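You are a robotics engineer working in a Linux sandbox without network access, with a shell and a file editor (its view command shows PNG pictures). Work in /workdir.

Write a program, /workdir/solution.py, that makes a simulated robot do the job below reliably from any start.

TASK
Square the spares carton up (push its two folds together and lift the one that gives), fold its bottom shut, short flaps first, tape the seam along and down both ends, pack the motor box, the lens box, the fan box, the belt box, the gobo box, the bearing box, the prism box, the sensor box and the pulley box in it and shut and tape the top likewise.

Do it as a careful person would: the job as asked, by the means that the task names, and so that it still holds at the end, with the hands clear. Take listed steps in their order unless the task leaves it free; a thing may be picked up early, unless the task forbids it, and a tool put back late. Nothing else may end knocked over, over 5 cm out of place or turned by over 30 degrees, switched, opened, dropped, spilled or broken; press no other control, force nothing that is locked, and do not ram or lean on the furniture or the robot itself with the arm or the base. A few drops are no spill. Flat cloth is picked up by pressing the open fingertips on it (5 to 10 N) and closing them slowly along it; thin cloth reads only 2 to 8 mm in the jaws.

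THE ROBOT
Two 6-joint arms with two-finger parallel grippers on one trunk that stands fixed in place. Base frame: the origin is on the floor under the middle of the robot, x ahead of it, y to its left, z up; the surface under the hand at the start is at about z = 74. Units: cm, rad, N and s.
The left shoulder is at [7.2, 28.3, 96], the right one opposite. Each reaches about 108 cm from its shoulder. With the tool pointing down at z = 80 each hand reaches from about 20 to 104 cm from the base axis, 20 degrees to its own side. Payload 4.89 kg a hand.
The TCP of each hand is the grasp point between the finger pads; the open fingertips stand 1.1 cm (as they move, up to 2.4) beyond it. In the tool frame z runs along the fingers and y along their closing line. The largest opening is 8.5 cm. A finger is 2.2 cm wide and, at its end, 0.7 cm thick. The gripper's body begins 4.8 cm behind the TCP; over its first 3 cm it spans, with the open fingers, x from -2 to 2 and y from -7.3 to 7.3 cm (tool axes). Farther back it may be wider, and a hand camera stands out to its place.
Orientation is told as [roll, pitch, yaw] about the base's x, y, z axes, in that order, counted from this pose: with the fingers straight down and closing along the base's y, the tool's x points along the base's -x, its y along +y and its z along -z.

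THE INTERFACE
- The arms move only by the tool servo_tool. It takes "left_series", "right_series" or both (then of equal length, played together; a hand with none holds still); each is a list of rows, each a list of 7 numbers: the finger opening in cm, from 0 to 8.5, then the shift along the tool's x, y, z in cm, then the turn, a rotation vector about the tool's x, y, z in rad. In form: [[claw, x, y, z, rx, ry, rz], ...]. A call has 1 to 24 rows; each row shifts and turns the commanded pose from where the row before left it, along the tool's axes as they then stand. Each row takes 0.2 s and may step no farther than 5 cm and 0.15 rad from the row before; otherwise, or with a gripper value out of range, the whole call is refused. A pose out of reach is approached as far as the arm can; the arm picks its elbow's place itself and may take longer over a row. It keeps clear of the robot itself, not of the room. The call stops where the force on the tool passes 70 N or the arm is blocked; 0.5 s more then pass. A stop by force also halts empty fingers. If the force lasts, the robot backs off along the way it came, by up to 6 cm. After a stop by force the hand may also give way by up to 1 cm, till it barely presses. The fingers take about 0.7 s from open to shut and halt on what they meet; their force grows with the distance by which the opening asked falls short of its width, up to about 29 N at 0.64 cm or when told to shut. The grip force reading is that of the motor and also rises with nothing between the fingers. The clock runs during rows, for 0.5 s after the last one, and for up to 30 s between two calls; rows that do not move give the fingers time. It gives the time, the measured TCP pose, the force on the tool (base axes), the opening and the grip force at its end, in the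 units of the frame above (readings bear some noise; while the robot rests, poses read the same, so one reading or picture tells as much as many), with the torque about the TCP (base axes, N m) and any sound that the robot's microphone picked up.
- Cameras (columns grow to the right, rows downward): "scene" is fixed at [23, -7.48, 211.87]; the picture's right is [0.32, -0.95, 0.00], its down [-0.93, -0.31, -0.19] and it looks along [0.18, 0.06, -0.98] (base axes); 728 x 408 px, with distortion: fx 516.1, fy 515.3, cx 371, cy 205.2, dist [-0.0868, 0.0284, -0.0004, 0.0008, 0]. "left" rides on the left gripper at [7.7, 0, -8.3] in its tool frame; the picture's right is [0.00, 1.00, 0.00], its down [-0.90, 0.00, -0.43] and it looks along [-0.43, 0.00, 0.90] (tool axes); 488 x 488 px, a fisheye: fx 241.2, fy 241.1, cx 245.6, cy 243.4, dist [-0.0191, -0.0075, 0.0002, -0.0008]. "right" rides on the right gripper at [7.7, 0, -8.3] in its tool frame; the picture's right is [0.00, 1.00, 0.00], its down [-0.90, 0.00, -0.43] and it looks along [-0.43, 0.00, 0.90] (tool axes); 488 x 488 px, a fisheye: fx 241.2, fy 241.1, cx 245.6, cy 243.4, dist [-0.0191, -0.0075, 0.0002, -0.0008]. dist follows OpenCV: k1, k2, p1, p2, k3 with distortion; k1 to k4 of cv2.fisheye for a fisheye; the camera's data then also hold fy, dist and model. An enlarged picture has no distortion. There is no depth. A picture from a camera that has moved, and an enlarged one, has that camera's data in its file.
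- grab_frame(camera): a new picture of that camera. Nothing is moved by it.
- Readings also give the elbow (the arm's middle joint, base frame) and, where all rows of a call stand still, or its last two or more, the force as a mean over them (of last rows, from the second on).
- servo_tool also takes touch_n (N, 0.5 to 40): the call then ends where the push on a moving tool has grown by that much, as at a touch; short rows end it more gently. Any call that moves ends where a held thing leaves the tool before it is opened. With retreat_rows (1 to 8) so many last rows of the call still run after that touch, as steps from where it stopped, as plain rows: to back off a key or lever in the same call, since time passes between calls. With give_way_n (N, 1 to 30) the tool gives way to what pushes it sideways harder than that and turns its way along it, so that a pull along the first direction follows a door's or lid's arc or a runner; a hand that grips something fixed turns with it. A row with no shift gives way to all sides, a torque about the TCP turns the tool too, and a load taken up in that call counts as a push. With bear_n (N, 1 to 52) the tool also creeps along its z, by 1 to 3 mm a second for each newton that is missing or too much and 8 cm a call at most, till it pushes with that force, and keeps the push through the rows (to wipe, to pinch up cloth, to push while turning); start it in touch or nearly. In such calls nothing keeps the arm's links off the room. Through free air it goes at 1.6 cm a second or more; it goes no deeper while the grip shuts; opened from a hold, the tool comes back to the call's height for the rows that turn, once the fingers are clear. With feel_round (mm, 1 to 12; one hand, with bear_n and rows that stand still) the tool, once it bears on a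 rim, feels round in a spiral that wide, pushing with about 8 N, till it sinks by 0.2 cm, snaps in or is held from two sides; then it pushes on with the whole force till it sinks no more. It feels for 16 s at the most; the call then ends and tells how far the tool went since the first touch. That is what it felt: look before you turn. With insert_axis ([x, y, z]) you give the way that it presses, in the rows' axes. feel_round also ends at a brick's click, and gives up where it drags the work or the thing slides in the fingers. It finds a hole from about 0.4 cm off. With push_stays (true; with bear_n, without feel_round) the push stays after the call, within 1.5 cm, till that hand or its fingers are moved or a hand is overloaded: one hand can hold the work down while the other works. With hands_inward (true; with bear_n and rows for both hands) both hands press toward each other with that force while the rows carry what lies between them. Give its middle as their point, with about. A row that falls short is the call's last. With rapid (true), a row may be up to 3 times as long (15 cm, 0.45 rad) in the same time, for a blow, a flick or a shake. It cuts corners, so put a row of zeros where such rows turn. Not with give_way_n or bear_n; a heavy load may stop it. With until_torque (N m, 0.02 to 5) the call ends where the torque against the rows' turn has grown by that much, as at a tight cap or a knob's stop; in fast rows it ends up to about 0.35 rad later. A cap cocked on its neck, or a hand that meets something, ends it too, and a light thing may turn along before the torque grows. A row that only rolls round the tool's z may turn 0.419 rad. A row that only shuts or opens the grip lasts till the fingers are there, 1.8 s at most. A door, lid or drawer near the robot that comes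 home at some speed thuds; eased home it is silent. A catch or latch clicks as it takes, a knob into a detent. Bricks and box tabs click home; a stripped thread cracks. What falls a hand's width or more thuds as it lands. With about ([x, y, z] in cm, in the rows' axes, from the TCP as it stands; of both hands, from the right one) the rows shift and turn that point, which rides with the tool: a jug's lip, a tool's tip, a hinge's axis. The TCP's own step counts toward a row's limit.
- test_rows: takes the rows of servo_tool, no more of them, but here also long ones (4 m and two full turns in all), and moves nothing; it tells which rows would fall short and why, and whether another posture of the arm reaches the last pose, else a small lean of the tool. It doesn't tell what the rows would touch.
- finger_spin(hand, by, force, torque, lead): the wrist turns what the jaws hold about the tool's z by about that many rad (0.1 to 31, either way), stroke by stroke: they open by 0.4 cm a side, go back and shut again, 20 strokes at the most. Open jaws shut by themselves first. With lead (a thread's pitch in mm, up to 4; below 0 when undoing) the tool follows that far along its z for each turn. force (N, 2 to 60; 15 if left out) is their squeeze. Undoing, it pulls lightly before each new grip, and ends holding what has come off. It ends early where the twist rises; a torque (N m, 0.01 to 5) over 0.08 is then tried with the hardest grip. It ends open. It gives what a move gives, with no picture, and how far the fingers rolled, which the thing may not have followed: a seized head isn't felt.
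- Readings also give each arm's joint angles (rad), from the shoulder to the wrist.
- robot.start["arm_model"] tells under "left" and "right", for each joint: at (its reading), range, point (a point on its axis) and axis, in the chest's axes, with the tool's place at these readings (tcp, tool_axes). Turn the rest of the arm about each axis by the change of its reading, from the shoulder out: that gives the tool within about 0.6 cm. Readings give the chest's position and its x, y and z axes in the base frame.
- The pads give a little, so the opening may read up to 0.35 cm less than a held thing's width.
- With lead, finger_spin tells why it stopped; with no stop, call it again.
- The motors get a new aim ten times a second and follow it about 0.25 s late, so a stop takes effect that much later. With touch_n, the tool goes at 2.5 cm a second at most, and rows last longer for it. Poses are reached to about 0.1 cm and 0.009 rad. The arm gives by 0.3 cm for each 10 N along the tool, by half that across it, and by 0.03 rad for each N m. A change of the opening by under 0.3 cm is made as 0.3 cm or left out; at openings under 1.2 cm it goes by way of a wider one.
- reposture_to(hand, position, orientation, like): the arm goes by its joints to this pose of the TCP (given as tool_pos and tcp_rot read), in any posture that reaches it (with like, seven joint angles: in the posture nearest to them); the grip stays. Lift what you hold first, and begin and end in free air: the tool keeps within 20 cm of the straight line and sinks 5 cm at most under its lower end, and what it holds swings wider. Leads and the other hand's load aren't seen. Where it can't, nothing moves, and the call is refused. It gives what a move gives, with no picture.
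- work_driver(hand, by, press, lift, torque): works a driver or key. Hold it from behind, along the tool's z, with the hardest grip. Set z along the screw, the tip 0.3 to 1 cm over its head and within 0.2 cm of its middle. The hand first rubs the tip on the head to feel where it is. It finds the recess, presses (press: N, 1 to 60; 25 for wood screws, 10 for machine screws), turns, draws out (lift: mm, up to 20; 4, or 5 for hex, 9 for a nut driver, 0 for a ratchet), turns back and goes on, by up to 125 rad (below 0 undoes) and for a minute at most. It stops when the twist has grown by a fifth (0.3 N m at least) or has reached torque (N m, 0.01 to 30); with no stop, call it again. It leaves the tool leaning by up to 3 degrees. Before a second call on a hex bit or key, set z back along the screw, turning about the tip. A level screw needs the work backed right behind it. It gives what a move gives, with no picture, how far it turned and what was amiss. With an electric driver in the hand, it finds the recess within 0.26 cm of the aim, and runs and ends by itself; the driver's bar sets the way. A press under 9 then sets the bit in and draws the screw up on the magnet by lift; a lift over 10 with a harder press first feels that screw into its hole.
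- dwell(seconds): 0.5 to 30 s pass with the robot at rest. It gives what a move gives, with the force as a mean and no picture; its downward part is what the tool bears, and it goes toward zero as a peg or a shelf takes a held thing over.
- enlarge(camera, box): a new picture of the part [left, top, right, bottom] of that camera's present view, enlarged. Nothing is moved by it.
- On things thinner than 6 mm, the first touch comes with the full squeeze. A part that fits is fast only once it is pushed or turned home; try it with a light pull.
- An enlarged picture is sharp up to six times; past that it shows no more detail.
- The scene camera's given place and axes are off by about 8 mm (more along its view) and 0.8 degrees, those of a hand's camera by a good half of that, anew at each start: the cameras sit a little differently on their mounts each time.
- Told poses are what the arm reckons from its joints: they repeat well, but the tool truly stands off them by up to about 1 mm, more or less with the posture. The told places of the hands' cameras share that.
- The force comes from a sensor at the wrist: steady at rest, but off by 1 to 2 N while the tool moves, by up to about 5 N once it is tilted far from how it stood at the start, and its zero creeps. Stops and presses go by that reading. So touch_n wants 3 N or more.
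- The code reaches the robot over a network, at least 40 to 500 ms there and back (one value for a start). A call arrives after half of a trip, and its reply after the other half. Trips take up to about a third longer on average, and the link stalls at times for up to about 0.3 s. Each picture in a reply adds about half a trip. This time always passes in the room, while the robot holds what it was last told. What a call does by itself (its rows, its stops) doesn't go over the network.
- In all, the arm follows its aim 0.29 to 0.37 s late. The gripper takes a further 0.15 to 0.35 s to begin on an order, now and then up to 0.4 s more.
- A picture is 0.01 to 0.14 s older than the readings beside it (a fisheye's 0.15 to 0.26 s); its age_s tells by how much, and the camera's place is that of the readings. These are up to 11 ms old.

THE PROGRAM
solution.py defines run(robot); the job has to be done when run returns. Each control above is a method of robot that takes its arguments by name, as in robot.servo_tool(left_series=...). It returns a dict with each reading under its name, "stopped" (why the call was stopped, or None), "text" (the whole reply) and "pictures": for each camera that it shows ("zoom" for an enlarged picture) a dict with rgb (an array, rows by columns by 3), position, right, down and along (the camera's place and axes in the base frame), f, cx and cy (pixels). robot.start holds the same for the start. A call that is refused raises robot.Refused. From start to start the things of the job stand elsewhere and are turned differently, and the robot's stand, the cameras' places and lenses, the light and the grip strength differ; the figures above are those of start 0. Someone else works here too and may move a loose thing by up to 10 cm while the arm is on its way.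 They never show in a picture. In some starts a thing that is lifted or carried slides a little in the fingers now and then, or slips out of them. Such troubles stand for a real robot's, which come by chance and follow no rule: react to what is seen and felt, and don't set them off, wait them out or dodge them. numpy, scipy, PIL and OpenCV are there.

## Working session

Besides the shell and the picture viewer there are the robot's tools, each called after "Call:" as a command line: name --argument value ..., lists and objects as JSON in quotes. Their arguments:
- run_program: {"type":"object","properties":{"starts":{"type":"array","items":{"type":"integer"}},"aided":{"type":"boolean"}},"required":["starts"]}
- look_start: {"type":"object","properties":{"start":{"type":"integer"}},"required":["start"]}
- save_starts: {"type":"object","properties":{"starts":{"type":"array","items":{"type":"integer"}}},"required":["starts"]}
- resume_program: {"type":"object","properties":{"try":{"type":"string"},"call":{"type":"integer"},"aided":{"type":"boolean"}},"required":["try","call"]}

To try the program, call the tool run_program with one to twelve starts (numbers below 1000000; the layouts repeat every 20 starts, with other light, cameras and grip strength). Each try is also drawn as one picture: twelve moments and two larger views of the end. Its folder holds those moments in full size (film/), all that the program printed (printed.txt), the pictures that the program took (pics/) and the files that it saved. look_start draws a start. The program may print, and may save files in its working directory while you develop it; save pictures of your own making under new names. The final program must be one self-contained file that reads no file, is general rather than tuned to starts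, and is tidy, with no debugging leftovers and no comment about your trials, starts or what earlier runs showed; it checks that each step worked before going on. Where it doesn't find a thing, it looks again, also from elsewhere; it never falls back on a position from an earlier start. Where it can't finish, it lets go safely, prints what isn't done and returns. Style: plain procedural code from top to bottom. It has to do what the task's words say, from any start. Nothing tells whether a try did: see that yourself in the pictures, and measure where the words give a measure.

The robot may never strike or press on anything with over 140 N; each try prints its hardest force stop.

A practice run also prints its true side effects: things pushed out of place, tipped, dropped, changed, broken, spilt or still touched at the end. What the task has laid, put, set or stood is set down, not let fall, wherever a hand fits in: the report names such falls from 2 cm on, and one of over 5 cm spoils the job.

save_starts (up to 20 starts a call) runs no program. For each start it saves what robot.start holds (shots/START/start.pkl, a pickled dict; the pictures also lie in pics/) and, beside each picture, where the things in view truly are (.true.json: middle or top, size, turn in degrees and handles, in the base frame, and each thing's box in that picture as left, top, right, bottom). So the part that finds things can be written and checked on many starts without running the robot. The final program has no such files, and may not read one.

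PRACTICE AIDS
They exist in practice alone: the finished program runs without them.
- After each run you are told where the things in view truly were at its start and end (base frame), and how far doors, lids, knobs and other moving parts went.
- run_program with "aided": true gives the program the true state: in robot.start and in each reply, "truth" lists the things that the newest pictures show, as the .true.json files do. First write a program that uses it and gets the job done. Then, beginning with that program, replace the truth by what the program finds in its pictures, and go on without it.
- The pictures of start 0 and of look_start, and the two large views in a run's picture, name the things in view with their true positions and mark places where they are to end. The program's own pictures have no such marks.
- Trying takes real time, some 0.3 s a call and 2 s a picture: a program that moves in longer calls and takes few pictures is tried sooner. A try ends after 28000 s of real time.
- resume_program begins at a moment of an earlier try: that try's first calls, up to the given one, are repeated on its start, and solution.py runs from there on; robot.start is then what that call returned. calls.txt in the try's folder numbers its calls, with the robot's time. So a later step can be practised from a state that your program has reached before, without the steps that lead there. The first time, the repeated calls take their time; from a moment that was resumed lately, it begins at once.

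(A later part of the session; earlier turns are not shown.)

```bash
cd /workdir/dev; cat p4.py
```

```text
# ---------------------------------------------------------------- folding the flaps

def on_carton(s, w, z):
    """A point along the seam, across it and over the shut flaps' surface."""
    along, across = axes(S['carton'][2])
    return above(S['carton'], S['top'] + z) + along * s + across * w


def on_flap(out, deg, radius, aside, R, opening):
    """The hand's pose that has a fingertip on the outside of the flap facing `out`, folded by an angle."""
    along = axes(S['carton'][2])[0]
    if abs(out @ along) > 0.5:
        hinge = on_carton(0, aside, -0.68) + out * (LENGTH + CARD) / 2
    else:
        hinge = on_carton(aside, 0, -0.25) + out * (WIDTH + CARD) / 2
    c, s = np.cos(np.radians(deg)), np.sin(np.radians(deg))
    normal = out * c + UP * s
    thickness = np.abs(normal @ R[:, :2]) @ (1.1, 0.35 if opening else 0.7)
    tip = hinge + (UP * c - out * s) * radius + normal * (CARD / 2 + thickness)
    return tip - R[:, 2] * tip_reach(opening) - out * (opening / 2 + 0.35) * bool(opening), R, opening


def press(hand, newtons):
    """Lowers a hand till it bears on the flaps with that force; returns how high its fingertips are over them."""
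    for _ in range(5):
        missing = newtons - force(hand)[2]
        if abs(missing) < 3 or gap(hand) > S['opening'][hand] + 0.6:
            break
        move(**{hand: shifted(hand, -UP * np.clip(missing / 30, -0.6, 0.6))}, step=0.4)
    p, R = pose(hand)
    return (p + R[:, 2] * tip_reach(gap(hand)) - on_carton(0, 0, 0))[2] - 1.1 * abs(R[2, 0])


def holding_down(s, w, z):
    """The left hand's pose with a fingertip on each long flap."""
    return on_carton(s, w, z + tip_reach(7)), down(S['carton'][2]), 7.0


def lifted(way, by):
    return (way[0] + UP * by, *way[1:])


def fold_short_flaps():
    """Folds both short flaps at once and leaves the left hand's open fingers on them; tells whether it feels them."""
    yaw = S['carton'][2]
    along = axes(yaw)[0]

    def left(deg):
        return on_flap(-along, deg, np.interp(deg, [45, 90], [5.5, 6.57]), 2.3, down(yaw - 90), 8.5)

    def right(deg):
        return on_flap(along, deg, np.interp(deg, [45, 80], [5.5, 3.6]), 2.3, leaning(along, 45), 0)

    go(left=lifted(left(-20), 8), right=lifted(right(-20), 8))
    if move(left=left(-20), right=right(-20), step=2):
        return False
    idle = force('left')[2]
    stopped = move(left=[left(a) for a in (0, 15, 30, 45, 55, 60, 66, 78, 94)],
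                   right=[right(a) for a in (0, 15, 30, 45, 55, 70, 85, 94, 94)], step=0.8)
    go(right=shifted('right', along * 4 + UP * 4), step=2.5)
    return not stopped and force('left')[2] - idle > 1.5


def fold_long_flaps():
    """Folds the long flaps and leaves the left hand holding both; tells whether they lie flat."""
    yaw = S['carton'][2]
    along, across = axes(yaw)
    angles = (-5, 5, 15, 25, 35, 45, 60, 75, 90)

    def near(deg):
        radius = np.interp(deg, [-5, 45, 90], [7.3, 6.5, 5.2])
        return on_flap(-across, deg, radius, 4, leaning(axes(yaw - 30)[0], 45), 0)

    def far(deg):
        radius = np.interp(deg, [-5, 45, 90], [6.8, 6.0, 3.82])
        return on_flap(across, deg, radius, -7, down(yaw), 7.0)

    go(right=[(on_carton(15, -9, 9), leaning(along, 45), 0), lifted(near(-20), 3), near(-20)], step=2.5)
    move(right=[near(a) for a in angles], step=0.8)
    heights = [press('right', 22)]
    go(left=[shifted('left', UP * 10), lifted(far(-20), 5), far(-20)], step=2.5)
    move(left=[far(a) for a in angles], step=0.8)
    heights.append(press('left', 26))
    go(right=shifted('right', along * 5 + UP * 10))
    return max(heights) < 0.8


# ---------------------------------------------------------------- taping

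END = OUTER[0] / 2                       # the end walls' place along the seam
HANDLE = vec(-4.5, -1.6, 2.6)            # where the jaws take the gun
ROLLER = vec(14.15, -5.05, 2.9)
NOSE = vec(18.8, -3.38, 0.08)            # from the TCP to the roller while the gun hangs in the jaws
FULL_SLIDE = 11.0                        # how far the gun can slide before it leaves the jaws
CARRYING = (-0.92, 0.55, 0, 1.48, 0.46, 0.78, -0.35)   # the right arm's posture at the gun's place
TAPING = (-0.51, 0.12, 0, 2.14, 0.69, -0.45, 0.26)     # and at the carton


def gun_pose(roller, yaw, pitch, rolled=90, slid=0.0, tipped=0.0):
    """The right hand's pose for the roller's place, with the gun's nose pitched down by an angle."""
    R = rot(UP, yaw) @ rot((0, 1, 0), pitch) @ rot((1, 0, 0), rolled)
    return roller - R @ (NOSE + (slid, 0, 0)), R @ rot((0, 1, 0), -tipped) @ DOWN


def gun_at(s, z, pitch):
    return gun_pose(on_carton(s, 0, z), S['carton'][2], pitch, 90, *S['slide'])


def has_gun():
    return abs(gap('right') - 2.1) < 0.4


def see_slide():
    """Measures how far the gun has slid and tipped in the jaws since it was gripped."""
    if not has_gun():
        return
    handle = handle_in_jaws()
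    if handle is None:
        S['slide'] = FULL_SLIDE, 0
        return
    (back, up), (first_back, first_up) = handle, S['handle']
    level, radius = np.median(first_up), np.maximum(np.hypot(back, up), 2.5)
    tipped = np.degrees(np.median(np.arctan2(up, back) - np.arcsin(np.clip(level / radius, -1, 1))))
    slid = np.hypot(first_back[0], first_up[0]) - radius[0]
    if abs(tipped) < 35 and slid > -3:
        S['slide'] = slid, tipped


def rearing(at):
    """The poses that rear the gun up from where it lies while its nose stays on the table."""
    roller, poses = placed([ROLLER], at)[0], []
    for t in np.linspace(0, 1, 13):
        level = np.cos(np.radians(55 * t)) * np.cos(np.radians(90 * t))
        height = ROLLER[2] * level + 1.2 * np.sqrt(1 - level ** 2) - 0.3
        poses.append(gun_pose(above(roller, height), at[2] * (1 - t) - 8 * t, 55 * t, 90 * t, *S['slide']))
    return poses


def gun_stations():
    """The gun's poses on either side of the wrist's turn, by the arm's postures there."""
    height = 12 + max(S['slide'][0], 0)
    return {CARRYING: gun_pose(above(vec(58, -56), height), -8, 70),
            TAPING: gun_pose(above(on_carton(15, 0, 0), height), S['carton'][2], 105)}


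def turn_wrist(start, end):
    """Takes the gun from one station to the other by the joints, which turns the wrist over."""
    see_slide()
    go(right=gun_stations()[start])
    p, R = gun_stations()[end]
    angles = Rotation.from_matrix(R @ DOWN).as_euler('xyz')
    for _ in range(8):
        try:
            call('reposture_to', hand='right', position=p.tolist(), orientation=angles.tolist(), like=list(end))
        except S['robot'].Refused:
            continue
        S['aim']['right'] = pose('right')
        if np.linalg.norm(pose('right')[0] - p) < 1:
            see_slide()
            return
    raise Trouble('the right arm could not turn its wrist over')


def on_handle(at):
    return placed([HANDLE], at)[0], down(at[2])


def grip_gun(at):
    """Shuts the jaws on the handle of the gun as it lies; tells whether they have it."""
    if not move(right=[lifted(on_handle(at), 16) + (6,), lifted(on_handle(at), 5)]):
        if not move(right=on_handle(at), step=0.5, touch_n=6):
            grip('right', 0)
    return has_gun()


def take_gun():
    """Takes the gun by its handle and rears it up; tells whether the hand has it."""
    for attempt in range(4):
        at = look_at_gun(S['gun'])
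        if at is None:
            break
        if attempt == 0:
            S['gun'] = at
        if grip_gun(at):
            S.update(handle=handle_in_jaws(), slide=(0, 0))
            if S['handle'] and not move(right=rearing(at)[1:], turn=0.08):
                go(right=[shifted('right', UP * 4), gun_stations()[CARRYING]])
                if has_gun():
                    return True
        grip('right', 6)
    return False


def release_gun():
    grip('right', 5.5)
    move(right=shifted('right', -S['aim']['right'][1][:, 2] * 7), step=1.5)


def put_gun_back():
    """Lays the gun down as it lay."""
    poses = [lifted(way, 0.7) for way in rearing(S['gun'])[::-1]]
    if not move(right=lifted(poses[0], 6)):
        move(right=poses, step=1.5, turn=0.08)
        move(right=shifted('right', -UP * 1.2), step=0.1, touch_n=4)
    release_gun()


def lay_hanging_gun(start, end, lean):
    """Lands the hanging gun on its nose, draws the handle back and down and at last leans it over."""
    along, across = axes(S['gun'][2])

    def hand(up):
        sideways, backward = np.interp(up, [0.1, 0.6], [lean, 0]), np.interp(up, [0.6, 1], [0, -20])
        return rot(along, sideways) @ rot(across, backward) @ down(S['gun'][2])

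    move(right=(above(start, 32), hand(1)), step=2)
    move(right=(above(start, 24), hand(1)), step=0.25, touch_n=3)
    span = pose('right')[0] - end
    if gap('right') > 1.7:
        move(right=[(end + span * up ** vec(1.7, 1.7, 1), hand(up)) for up in np.linspace(1, 0, 11)],
             step=1.0, turn=0.08, touch_n=40)


def carry_gun_home(middle, yaw, pitch, rolled):
    """Lifts the fallen gun by its handle's end and lays it down in its place, rolled toward its right side."""
    p = middle + rot(UP, yaw) @ rot((0, 1, 0), pitch) @ vec(-2.4, 0, 0) + UP * 1.6
    lean, aside, height = {0: (0, -1.6, 4.8), 90: (-45, -1.6, 6.5), 180: (80, 3, 8.8), -90: (45, 1.9, 7.6)}[rolled]
    start, end = placed([(10.5, aside, 48 if p[1] > S['carton'][1] - 15 else 36), (-12.5, aside, height)], S['gun'])
    bearing = np.degrees(np.arctan2(*(p - SHOULDERS['right'])[1::-1]))
    yaw = bearing + np.clip(wrap(yaw - bearing), -170, 170)
    near = SHOULDERS['right'] + (p - SHOULDERS['right']) * min(82 / np.linalg.norm((p - SHOULDERS['right'])[:2]), 1)
    if move(right=[(above(near, 32), down(yaw * t), 6) for t in (0, 0.5, 1)] + [(p + UP * 12, down(yaw))]):
        return
    move(right=(p, down(yaw)), step=0.5, touch_n=6)
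    grip('right', 0)
    if 1.7 < gap('right') < 3.9:
        for t in (0, 0.5, 1):
            move(right=(start + (1 - t) * (near - start) * (1, 1, 0), down(yaw + (S['gun'][2] - yaw) * t)),
                 step=2, turn=0.1)
        lay_hanging_gun(start, end, lean)
    release_gun()


def fetch_gun():
    """Checks that the gun lies in its place; if not, slides it there, or searches the table and carries it there."""
    for _ in range(7):
        at = look_at_gun(S['gun'], 16, 60)
        if at is None:
            pictures = tour(SEARCH, {'left': vec(44, 6), 'right': vec(58, -46)})
            found = find_fallen_gun([prepared(p, h) for h in HANDS for p in pictures[h]])
            if found is None:
                break
            stand_by('left')
            carry_gun_home(*found)
        elif np.linalg.norm((at - S['gun']) / (2.2, 2.2, 14)) < 1:
            return
        else:
            if grip_gun(at):
                move(right=lifted(on_handle(S['gun']), 0.2), step=1.0, turn=0.08)
            release_gun()
    print('The tape gun slipped and is not back in its place.')


def give(pitch):
    """How far the gun gives in the jaws for each newton, in the seam's plane: more across its handle."""
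    c, s = np.cos(np.radians(pitch)), np.sin(np.radians(pitch))
    return 0.025 * np.outer((-c, s), (-c, s)) + 0.13 * np.outer((s, c), (s, c))


def roll(points, normal, newtons):
    """Rolls through (s, z, pitch) points of a face of the carton, keeping up a push; returns the last push."""
    normal = vec(*normal)
    for s, z, pitch in points:
        sag = give(pitch) @ normal
        move(right=gun_at(*vec(s, z) + normal * S['face'] - newtons * sag, pitch), step=1.0, turn=0.08)
        if not has_gun():
            raise Trouble('the tape gun slipped out of the jaws')
        felt = force('right') - S['idle']
        push = vec(felt @ axes(S['carton'][2])[0], felt[2]) @ normal
        S['face'] += np.clip(0.7 * (push - newtons) * (sag @ normal), -0.25, 0.4)
    return push


def land(s, z, pitch, normal, newtons):
    """Feels the roller onto a face of the carton."""
    for settle in (see_slide, rest):
        if S['slide'][0] == FULL_SLIDE:
            raise Trouble('the tape gun slid too far in the jaws')
        go(right=gun_at(*vec(s, z) + 2.8 * vec(*normal), pitch), step=1.0, turn=0.08)
        settle()
    S['idle'] = force('right')
    for S['face'] in np.arange(2.1, -1.5, -0.3):
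        if roll([(s, z, pitch)], normal, newtons) > 0.6 * newtons:
            return
    raise Trouble('the roller did not meet the carton')


def tape_right_end():
    """Starts the tape low on the right end wall and leads it over the edge."""
    start = min(5.4, S['top'] / 2 - 0.3)
    if force('left')[2] < 10:
        press('left', 16)
    land(END, -start, 110, (1, 0), 5.5)
    roll([(END, z, 110) for z in (-start, *np.linspace(-start, 0.6, 10))], (1, 0), 5.5)
    go(right=[gun_at(11.7, 1.9, 105), gun_at(10.8, 2.2, 75)], step=1, turn=0.08)
    land(10.6, 0, 70, (0, 1), 7)
    roll([(s, 0, 70) for s in (10.4, 10, 9, 8)], (0, 1), 9)


def tape_along():
    """Rolls along the seam while the left hand changes over to the taped end.

    A carton that stands on its open flaps leans under that hand and springs back as it lets go."""
    go(left=[holding_down(-7, 0, 7), holding_down(-7, 18, 11)])
    S['carton'] = S['carton'] - axes(S['carton'][2])[1] * 0.08 * (S['top'] - BOTH_ENDS_SHUT)
    roll([(s, 0, 66) for s in (6.5, 4.5, 2, -0.5, -3, -5.5, -8, -9.5)], (0, 1), 9)
    roll([(-10, 0, pitch) for pitch in (50, 30)], (0, 1), 5)
    go(left=[holding_down(6, 16, 11), holding_down(6, 0, 7)])
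    go(left=holding_down(6, 0, 1), step=2)
    move(left=holding_down(6, 0, -0.4), step=0.5)
    press('left', 28)
    roll([(s, 0, 30) for s in (-11, -11.8)], (0, 1), 5)


def tape_left_end():
    """Rolls down the left end wall while tape is heard paying out, and tips the blade in till it snaps."""
    go(right=[gun_at(-13.1, 0.8, 30), gun_at(-13.4, 0.5, 5)], step=0.6)
    land(-END, -1, 5, (-1, 0), 5)
    rips = []
    for depth in np.arange(1.3, 5.7, 0.35):
        S['heard'] = ''
        roll([(-END, -depth, np.interp(depth, [3, 6], [5, 15]))], (-1, 0), 5)
        if 'rip' in S['heard'] and depth > 1.5:
            rips.append(depth)
        if rips and rips[-1] > max(rips[0] + 1.3, 3.6):
            break
    for pitch in (25, 35, 44, 48, 52, 56, 60):
        S['heard'] = ''
        roll([(-END, -depth - 0.15, pitch)], (-1, 0), 4)
        if pitch > 40 and 'snap' in S['heard']:
            break
    go(right=gun_at(-14.5, -depth, 44), step=1.5)


def tape_seam():
    """Tapes up the right end, along the seam and down the left end, and takes the gun away again."""
    along, across = axes(S['carton'][2])
    turn_wrist(CARRYING, TAPING)
    try:
        tape_right_end()
        tape_along()
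        tape_left_end()
    except Trouble as why:
        print('The taping was broken off because %s.' % why)
    go(left=[shifted('left', UP * 7), shifted('left', UP * 11 + across * 16), holding_down(-7, 22, 11)])
    see_slide()
    p, R = S['aim']['right']
    s = (p + R @ DOWN @ (NOSE + (S['slide'][0], 0, 0)) - on_carton(0, 0, 0)) @ along
    go(right=[shifted('right', along * np.sign(s) * 1.5),
              gun_at(s + np.sign(s) * 1.5, 5, np.interp(s, [-16, 15], [60, 90]))], step=2.5)
    go(right=[gun_at(15, 5, 90), gun_stations()[TAPING]])
    turn_wrist(TAPING, CARRYING)


def is_taped():
    """Whether orange tape shows all along the seam and down both ends."""
    move(left=viewpoint(on_carton(-END, 0, -4), -75, 55, 24), right=viewpoint(on_carton(END, 0, -4), 95, 55, 24))
    spots = [(s, 0) for s in range(-10, 11, 2)] + [(s, -z) for s in (-END, END) for z in (1, 2, 3, 4)]
    points = np.array([[on_carton(s, w, z) for w in (-1.3, 0, 1.3, -5, 5)] for s, z in spots])
    contrast = []
    for hand, hidden_end in zip(HANDS, (END, -END)):
        v = view(hand)
        orange = tones(sample(v['smooth'], project(v, points))) @ (1, -1)
        visible = [s != hidden_end for s, _ in spots]
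        contrast.append((np.median(orange[:, :3], axis=1) - orange[:, 3:].mean(1)) * visible)
    raise_hands(32)
    return np.max(contrast, axis=0).min() > 0.12


def seal(stance, top):
    """Shuts and tapes the upper end of the standing carton, whose flaps will lie at that height."""
    S['top'] = top
    shut = block(*OUTER, 0, top)
    for _ in range(3):
        stand_carton(stance)
        if fold_short_flaps():
            break
        look_at_carton([stance[0]])
    else:
        raise Trouble('the short flaps could not be folded')
    for _ in range(4):
        if fold_long_flaps():
            look_at_carton([shut], ('right',))
            if take_gun():
                tape_seam()
            if has_gun():
                put_gun_back()
            fetch_gun()
        look_at_carton([shut])
        if is_taped():
            return
    raise Trouble('the seam could not be shut and taped')
```

```bash
cd /workdir/dev; cat p2.py
```

```text
# ---------------------------------------------------------------- cameras

LENS = vec(7.7, 0, -8.3)                 # a hand's camera in its tool frame
CLEAR_ROWS = 0.58                        # the share of a hand's picture above its fingers
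LEFT_REACH = -32                         # how far to the right the left hand can fetch a box
MAP_MIDDLE, MAP_PER_CM = vec(55, -15), 3
MAP = np.stack(np.meshgrid(np.arange(-40, 40, 1 / MAP_PER_CM), np.arange(-65, 65, 1 / MAP_PER_CM), [0.0],
                           indexing='ij'), -1)[:, :, 0]


def corrected(picture, error):
    """The picture with its camera shifted and turned in the camera's own axes."""
    C = np.column_stack([picture['right'], picture['down'], picture['along']])
    turned = C @ Rotation.from_rotvec(np.radians(error[3:])).as_matrix()
    return dict(picture, position=picture['position'] + C @ error[:3],
                right=turned[:, 0], down=turned[:, 1], along=turned[:, 2])


def project(picture, points):
    d = np.asarray(points, float) - picture['position']
    x, y, z = d @ picture['right'], d @ picture['down'], d @ picture['along']
    r = np.hypot(x, y) + 1e-9
    t = np.arctan2(r, z)
    s = t * np.polyval([*picture['dist'][::-1], 1], np.minimum(t * t, 1.5)) / r
    return np.stack([picture['cx'] + picture['f'] * x * s, picture['cy'] + picture['fy'] * y * s], -1)


def rays(picture, pixels):
    u, v = (pixels[..., 0] - picture['cx']) / picture['f'], (pixels[..., 1] - picture['cy']) / picture['fy']
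    t = r = np.hypot(u, v) + 1e-9
    for _ in range(6):
        t = r / np.polyval([*picture['dist'][::-1], 1], t * t)
    local = np.stack([u / r * np.sin(t), v / r * np.sin(t), np.cos(t)], -1)
    return local @ np.array([picture['right'], picture['down'], picture['along']])


def in_view(picture, pixels):
    height, width = picture['rgb'].shape[:2]
    return ((np.hypot(pixels[..., 0] - width / 2, pixels[..., 1] - height / 2) < 0.47 * width)
            & (pixels[..., 1] < CLEAR_ROWS * height))


def sample(image, pixels):
    """The image's values at any array of pixel positions."""
    flat = pixels.reshape(-1, 2).astype(np.float32)
    padded = np.resize(flat, (-(-len(flat) // 1000), 1000, 2))
    values = cv2.remap(image, padded, None, cv2.INTER_LINEAR, borderMode=cv2.BORDER_REPLICATE)
    return values.reshape(-1, *image.shape[2:])[:len(flat)].reshape(*pixels.shape[:-1], *image.shape[2:])


def level_grid(centre, half, per_cm):
    """Points of a level square; rows run along x and columns along y."""
    k = np.arange(-half * per_cm, half * per_cm + 1) / per_cm
    return centre + np.stack([*np.meshgrid(k, k, indexing='ij'), np.zeros((len(k), len(k)))], -1)


def mount_error(pictures, centre):
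    """The camera's error on its mount, from marks that several views share."""
    grid = level_grid(centre, 32, 8)
    sift = cv2.SIFT_create(nfeatures=1200, contrastThreshold=0.012)
    marks = []
    for p in pictures:
        pixels = project(p, grid)
        grey = cv2.cvtColor(sample(p['rgb'], pixels), cv2.COLOR_RGB2GRAY)
        keys, codes = sift.detectAndCompute(grey, in_view(p, pixels).astype(np.uint8))
        at = sample(grid.astype(np.float32), np.array([k.pt for k in keys]) - 0.25)
        marks.append((at, project(p, at), codes))
    pairs = []
    for i in range(len(pictures)):
        for j in range(i):
            (a, pa, ca), (b, pb, cb) = marks[i], marks[j]
            near = np.linalg.norm(a[:, None] - b, axis=-1) < 7
            unlike = np.where(near, (ca ** 2).sum(1)[:, None] + (cb ** 2).sum(1) - 2 * ca @ cb.T, 1e6)
            best = unlike.argmin(1)
            two = np.sort(unlike, axis=1)[:, :2]
            sure = (two[:, 0] < np.minimum(0.55 * two[:, 1], 6e4)) & (unlike.argmin(0)[best] == np.arange(len(a)))
            pairs.append((i, j, pa[sure], pb[best[sure]]))

    def misses(error):
        views = [corrected(p, error) for p in pictures]
        out = []
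        for i, j, pa, pb in pairs:
            normal = np.cross(rays(views[i], pa), rays(views[j], pb))
            out.append(normal @ (views[i]['position'] - views[j]['position']) / np.linalg.norm(normal, axis=1))
        return np.concatenate(out)

    error = np.zeros(6)
    for scale in (0.5, 0.15, 0.06):
        error = least_squares(lambda e: np.r_[misses(e), np.repeat(0.04 * e, 12)], error,
                              loss='cauchy', f_scale=scale).x
    return error


def tones(rgb):
    """Log ratios red/green and blue/green, which shadows hardly change."""
    logs = np.log(np.asarray(rgb, np.float32) + 8)
    return logs[..., [0, 2]] - logs[..., 1:2]


def ramp(values, zero, one):
    return np.clip((values - zero) / (one - zero), 0, 1).astype(np.float32)


def prepared(picture, hand):
    """The picture with its true pose, evened out in brightness, and with maps of bare table, cardboard and red."""
    smooth = cv2.GaussianBlur(picture['rgb'].astype(np.float32), (0, 0), 0.6)
    red, blue = np.moveaxis(tones(smooth), -1, 0)
    table_red, table_blue = S['tone'][hand]
    blue = blue - table_blue
    bare = ramp(red / table_red, 0.4, 0.7) * ramp(np.abs(blue), 0.17, 0.09)
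    even = smooth * (160 / np.average(smooth[..., 1], weights=bare + 0.01))
    return dict(corrected(picture, S['mount'][hand]), smooth=smooth, even=even, bare=bare,
                card=ramp(red - blue, 0.6 * table_red + 0.05, 0.3), red=ramp(red + blue, 0.15, 0.55))


def photo(hand):
    if S['moved']:
        rest()
    return call('grab_frame', camera=hand)['pictures'][hand]


def view(hand):
    return prepared(photo(hand), hand)


def viewpoint(at, yaw, lean, distance):
    """The hand's pose that has its camera that far from a point and the point clear of the fingers."""
    R = leaning(-axes(yaw)[0], lean)
    return at - R[:, 2] * distance - R @ LENS, R


# ---------------------------------------------------------------- finding things

def placed(points, poses):
    """Points of a thing's own frame (z over the table) for each of its poses (x, y, yaw)."""
    poses = np.asarray(poses, float)[..., None, :]
    c, s = np.cos(np.radians(poses[..., 2])), np.sin(np.radians(poses[..., 2]))
    x, y, z = np.asarray(points, float).T
    return np.stack([poses[..., 0] + c * x - s * y, poses[..., 1] + s * x + c * y, S['table'] + z + 0 * c], -1)


def own_frame(points, at):
    """The inverse of `placed`, for one pose."""
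    return (points - above(at, 0)) @ rot(UP, at[2])


def distance_to(points, at, length, width):
    """The level distance from points to a rectangle."""
    return np.linalg.norm(np.maximum(np.abs(own_frame(points, at)[..., :2]) - (length / 2, width / 2), 0), axis=-1)


def contrasts(views, layer, outlines, poses, offset):
    """For each pose, the mean step of a map from just inside the outlines to just outside."""
    total, count = 0, 0
    for v, (points, normals) in zip(views, outlines):
        inner, outer = (project(v, placed(points + side * offset * normals, poses)) for side in (-1, 1))
        contrast = sample(v[layer], inner) - sample(v[layer], outer)
        if contrast.ndim == 3:
            contrast = np.tanh(np.linalg.norm(contrast, axis=-1) / 60)
        seen = in_view(v, inner) & in_view(v, outer)
        total, count = total + (contrast * seen).sum(1), count + seen.sum(1)
    return total / np.maximum(count, max(0.6 * count.max(), 1))


def fit(views, layer, outlines, guess, reach, swing, coarsest=2.0):
    """The pose whose outlines best part a map's inside from its outside, and that contrast.

    Each view has an outline of points and outward normals in the thing's own frame."""
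    radius = max(np.linalg.norm(points[:, :2], axis=1).max() for points, _ in outlines)
    step, best = min(coarsest, reach / 3), np.array(guess, float)
    while step > 0.035:
        turn = min(np.degrees(step / radius), swing / 2)
        moves = np.arange(-round(reach / step), round(reach / step) + 1) * step
        turns = np.arange(-round(swing / turn), round(swing / turn) + 1) * turn
        poses = best + np.stack(np.meshgrid(moves, moves, turns), -1).reshape(-1, 3)
        best = poses[contrasts(views, layer, outlines, poses, max(0.75 * step, 0.2)).argmax()]
        reach, swing, step = 1.5 * step, 1.5 * turn, step / 2
    return best, float(contrasts(views, layer, outlines, best[None], np.clip(radius / 20, 0.3, 0.7))[0])


def edge(a, b, normal, count):
    t = np.linspace(0.08, 0.92, count)[:, None]
    return vec(*a) * (1 - t) + vec(*b) * t, np.tile(unit(normal), (count, 1))


def joined(edges):
    return tuple(np.concatenate(part) for part in zip(*edges))


def rectangle(length, width, z, count=6):
    x, y = length / 2, width / 2
    return joined([edge((s * x, -y, z), (s * x, y, z), (s, 0, 0), count) for s in (-1, 1)]
                  + [edge((-x, s * y, z), (x, s * y, z), (0, s, 0), count) for s in (-1, 1)])


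def silhouette(v, at, corners, count=7):
    """The outline of a block's eight corners (indexed [x][y][z]) as a view shows it."""
    eye, middle = own_frame(v['position'], at), corners.mean((0, 1, 2))
    edges = []
    for axis in range(3):
        for a, b in np.moveaxis(corners, axis, 2).reshape(4, 2, 3):
            normal = unit(np.cross(b - a, a - eye))
            normal *= np.sign(normal @ (a - middle))
            if ((corners - a) @ normal).max() < 1e-3:
                edges.append(edge(a, b, normal, count))
    return joined(edges)


def block(length, width, low, high):
    return np.array([[[(x, y, z) for z in (low, high)] for y in (-width / 2, width / 2)]
                     for x in (-length / 2, length / 2)])


def centred(views, corners, at):
    """A cardboard block's pose, corrected so that its outline misses evenly all round."""
    misses = []
    for v in views:
        points, normals = silhouette(v, at, corners, 12)
        crossings = points + np.linspace(-1.2, 1.2, 25)[:, None, None] * normals
        pixels = project(v, placed(crossings.reshape(-1, 3), at)).reshape(25, -1, 2)
        values = sample(v['card'], pixels)
        sharp = in_view(v, pixels).all(0) & (values[0] > 0.8) & (values[-1] < 0.2)
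        misses.append(np.column_stack([normals[:, :2], np.radians(np.cross(points, normals)[:, 2]),
                                       np.ones(len(points)), (values.mean(0) - 0.5) * 2.5])[sharp])
    misses = np.concatenate(misses)
    x, y, turn, _ = least_squares(lambda e: np.r_[misses[:, :4] @ e - misses[:, 4], 0.1 * e], np.zeros(4),
                                  loss='soft_l1', f_scale=0.2).x
    return at + rot(UP, at[2]) @ vec(x, y, turn)


def fit_block(views, corners, guess, reach, swing):
    """The pose of a cardboard block of the given corners, and how well it fits."""
    for span, turn in ((reach, swing), (1.2, 4)):
        guess, score = fit(views, 'card', [silhouette(v, guess, corners) for v in views], guess, span, turn)
    return centred(views, corners, centred(views, corners, guess)), score


def find_flat(views, guess, reach, swing):
    """The flat carton's middle, headed toward the end where its long wall lies on top."""
    at, _ = fit(views[:2], 'card', [rectangle(FLAT_LENGTH, TUBE, 0.8)] * 2, guess, reach, swing)
    corners = block(FLAT_LENGTH, TUBE, 0.0, 1.0)
    at, score = fit(views, 'card', [silhouette(v, at, corners) for v in views], at, 1.2, 4)
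    if score < 0.4:
        return None
    darkness = []
    for side in (-1, 1):
        slots = np.array([(side * 3.5 + dx, y, 1.0) for y in (-11, -9, -7, 7, 9, 11) for dx in np.linspace(-1, 1, 17)])
        pixels = [project(v, placed(slots, at)).reshape(6, 17, 2) for v in views]
        lines = np.concatenate([sample(v['smooth'], p)[..., 0][in_view(v, p).all(1)] for v, p in zip(views, pixels)])
        darkness.append(np.mean(1 - lines.min(1) / lines.max(1)))
    return vec(at[0], at[1], wrap(at[2] + 180 * np.argmax(darkness)))


def find_gun(views, guess, reach, swing):
    """The pose of the tape gun as it lies on its side, from its red hub and handle."""
    round_it = np.array([axes(a)[0] for a in range(0, 360, 24)])
    hub = (HUB + 3.7 * round_it, round_it)
    handle = [edge((-15, -1.6 + 1.2 * s, 3.4), (-3, -1.6 + 1.2 * s, 3.4), (0, s, 0), 8) for s in (-1, 1)]
    at, _ = fit(views[:2], 'red', [joined([hub] + handle)] * 2, guess, reach, swing, 1.3)
    corners = block(12.8, 2.1, 1.4, 4.4) + (-8.7, -1.6, 0)
    outlines = []
    for v in views:
        points, normals = silhouette(v, at, corners, 8)
        outlines.append(joined([hub, (points[points[:, 0] < -3], normals[points[:, 0] < -3])]))
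    at, score = fit(views, 'red', outlines, at, 1.2, 6)
    return at if min(score, contrasts(views, 'red', [hub] * len(views), at[None], 0.7)[0]) > 0.35 else None


def shown(views, layer, points):
    """For each point, the share of the views with no cardboard in the way that show a colour there."""
    hits, count = 0, 0
    for v in views:
        pixels = project(v, points)
        hit = sample(v[layer], pixels)
        clear = in_view(v, pixels) * np.maximum(1 - sample(v['card'], pixels), hit)
        hits, count = hits + clear * hit, count + clear
    ground = S['table'] + S['top'] * (distance_to(points, S['carton'], *OUTER) == 0)
    return hits / np.maximum(count, 3) * (points[..., 2] > ground - 0.5)


def find_fallen_gun(views):
    """However the gun has fallen: its handle's middle, and its heading, pitch and roll."""
    cells = (above(MAP_MIDDLE, 0) + MAP[::3, ::3, None] + np.arange(1, 25)[:, None] * UP).reshape(-1, 3)
    red = cells[shown(views, 'red', cells) > 0.65]
    if len(red) < 50:
        return None
    parts = (('red', 1, [(x, y, z) for x in np.linspace(-6.2, 6.2, 7) for y in (-0.8, 0.8) for z in (-1.2, 1.2)]),
             ('card', 1, [(12.8, 2.45, z) + 4.9 * axes(a)[0] for a in range(0, 360, 30) for z in (-2, 2)]),
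             ('card', 0.5, [(22.85, -3.45, z) for z in range(-2, 3)]))
    chance = np.random.default_rng(0)
    a, b = chance.choice(red, (2, 3000))
    x, y, z = (b - a).T
    yaw, pitch = np.degrees([np.arctan2(y, x), np.arctan2(-z, np.hypot(x, y))])
    fits = []
    for rolled in (0, 90, 180, -90):
        poses = np.column_stack([(a + b) / 2, yaw, pitch, np.full(len(a), rolled)])
        for spread in np.geomspace(1.5, 0.1, 10):
            frames = Rotation.from_euler('ZYX', poses[:, 3:], degrees=True).inv().as_matrix()
            scores = sum(weight * shown(views, layer, poses[:, None, :3] + points @ frames).mean(1)
                         for layer, weight, points in parts)
            best = poses[np.argsort(-scores)[:12]]
            poses = np.repeat(best, 40, axis=0) + chance.normal(size=(480, 6)) * spread * (1, 1, 1, 6, 6, 0)
        fits.append((scores.max(), best[0]))
    score, best = max(fits, key=lambda f: f[0])
    return (best[:3], *best[3:]) if score > 1.6 else None


def handle_in_jaws():
    """How far behind and above the TCP the held gun's handle runs, from its width row by row; its end comes first.

    None if hardly any of it stands out behind the jaws."""
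    v, R = view('right'), pose('right')[1]
    labels = cv2.connectedComponents((v['red'] > 0.5).astype(np.uint8))[1]
    counts = np.bincount(labels[80:260, 220:270].ravel(), minlength=2)[1:]
    handle = labels == counts.argmax() + 1
    lines = (handle.sum(1) > 40).argmax() + np.arange(15, 120)
    lines = lines[lines < 295]
    if counts.max() < 300 or len(lines) < 20:
        return None
    sides = []
    for border, out in ((handle[lines].argmax(1), -1), (handle.shape[1] - handle[lines, ::-1].argmax(1), 1)):
        columns = border[:, None] - 0.5 + out * np.arange(-3.5, 7)
        profile = sample(v['smooth'], np.stack(np.broadcast_arrays(columns, lines[:, None]), -1))
        weights = np.linalg.norm(np.diff(profile, axis=1), axis=-1) ** 4 + 1e-6
        rim = np.average(columns[:, 1:] - out / 2, axis=1, weights=weights)
        ray = rays(v, np.column_stack([rim, lines - 15 * (lines == lines[0])])) @ R
        sides.append(ray / ray[:, 2:])
    depths = 2.2 / np.maximum(sides[1][:, 1] - sides[0][:, 1], 0.05)
    depths[0] = np.median(depths[1:16])
    points = LENS + (sides[0] + sides[1]) / 2 * depths[:, None]
    return points[:, 0], -points[:, 2]


def table_map(views):
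    """For each cell of the map, whether some view shows bare table there, and how many views hold it."""
    cells = above(MAP_MIDDLE, 0.8) + MAP
    bare, seen = np.zeros((2, *MAP.shape[:2]), int)
    for v in views:
        pixels, d = project(v, cells), cells - v['position']
        good = in_view(v, pixels) & (np.hypot(d[..., 0], d[..., 1]) < -1.5 * d[..., 2])
        bare += good & (sample(v['bare'], pixels) > 0.6)
        seen += good
    return bare > 0.2 * seen, seen


def room(mask):
    """The distance in cm from each cell to the edge of a mask."""
    return cv2.distanceTransform(mask.astype(np.uint8), cv2.DIST_L2, 5) / MAP_PER_CM


def room_at(mask, points):
    return sample(room(mask), ((points[:, :2] - MAP_MIDDLE - MAP[0, 0, :2]) * MAP_PER_CM)[:, ::-1])


def under(at, length, width):
    """The map's cells under a rectangle."""
    local = np.abs(own_frame(above(MAP_MIDDLE, 0) + MAP, at))
    return (local[..., 0] < length / 2) & (local[..., 1] < width / 2)


def colour_at(views, points):
    """The mean colour of the points in the views that have the least glare there."""
    colours = np.array([np.median(sample(v['smooth'], p), axis=0)
                        for v in views for p in [project(v, points)] if in_view(v, p).all()])
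    if not len(colours):
        return None
    return colours[np.argsort(colours.min(1))[:(len(colours) + 1) // 2]].mean(0)


def colour_gap(colour, name):
    """How far a colour is from a box's, under some light and glare."""
    light, glare = np.meshgrid(np.geomspace(0.5, 2, 15), np.linspace(0, 0.15, 7))
    linear = (vec(*BOXES[name][1]) / 255) ** 2.2
    tried = 255 * np.minimum(light[..., None] * (linear + glare[..., None]), 1) ** (1 / 2.2)
    return float((np.linalg.norm(tried - colour, axis=-1) + 80 * glare + 12 * np.abs(np.log(light))).min())


def is_box(views, name, at, size):
    """Whether the colour of the face there is like the named box's."""
    colour = colour_at(views, level_grid(above(at, size[2]), 1.2, 2.5).reshape(-1, 3))
    return colour is not None and colour_gap(colour, name) < min(colour_gap(colour, n) for n in BOXES) + 30


def find_boxes(views, names, hidden):
    """Where the named boxes stand on the table, outside the hidden cells: name -> (pose, size)."""
    bare, seen = table_map(views)
    taken = ~bare & ~hidden
    depth = room(taken)
    wide = room(depth < 4.2) < 5.5
    depth[wide | (seen < 1) | (MAP_MIDDLE[1] + MAP[..., 1] < LEFT_REACH)] = 0
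    spots = []
    while depth.max() > 1.1 and len(spots) < 20:
        cell = np.unravel_index(depth.argmax(), depth.shape)
        centre, radius = above(MAP_MIDDLE, 2.4) + MAP[cell], depth[cell]
        depth[np.linalg.norm(MAP - MAP[cell], axis=-1) < radius + 1.4] = 0
        colour = colour_at(views, level_grid(centre, 1.2, 2.5).reshape(-1, 3))
        if colour is not None:
            spots.append((centre, radius, colour))
    if not spots:
        return {}
    cost = np.array([[colour_gap(colour, n) + 25 * abs(radius - 0.15 - min(BOXES[n][0][:2]) / 2)
                      for _, radius, colour in spots] for n in names])
    found = {}
    for i, j in zip(*linear_sum_assignment(np.minimum(cost, 110))):
        steepest = sorted(views, key=lambda v: unit(spots[j][0] - v['position'])[2])
        close = [v for v in steepest if in_view(v, project(v, spots[j][0]))][:3]
        box = fit_box(close, names[i], spots[j][0], 1.0, 0.35)
        if cost[i, j] < 110 and box:
            found[names[i]] = box
    return found


def fit_box(views, name, near, reach, contrast=0.5):
    """A box's pose and its size as it stands, if the edges of its upper face show with that contrast."""
    w, d, h = BOXES[name][0]
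    fits = [(*fit(views, 'even', [rectangle(*size)] * len(views),
                  vec(near[0], near[1], 0), reach, 45 if size[0] == size[1] else 90, 0.4), size)
            for size in sorted({(w, d, h), (w, h, d), (d, h, w)})]
    at, score, size = max(fits, key=lambda f: f[1] + 0.08 * (f[2] == (w, d, h)))
    return (at, size) if score > contrast else None
```

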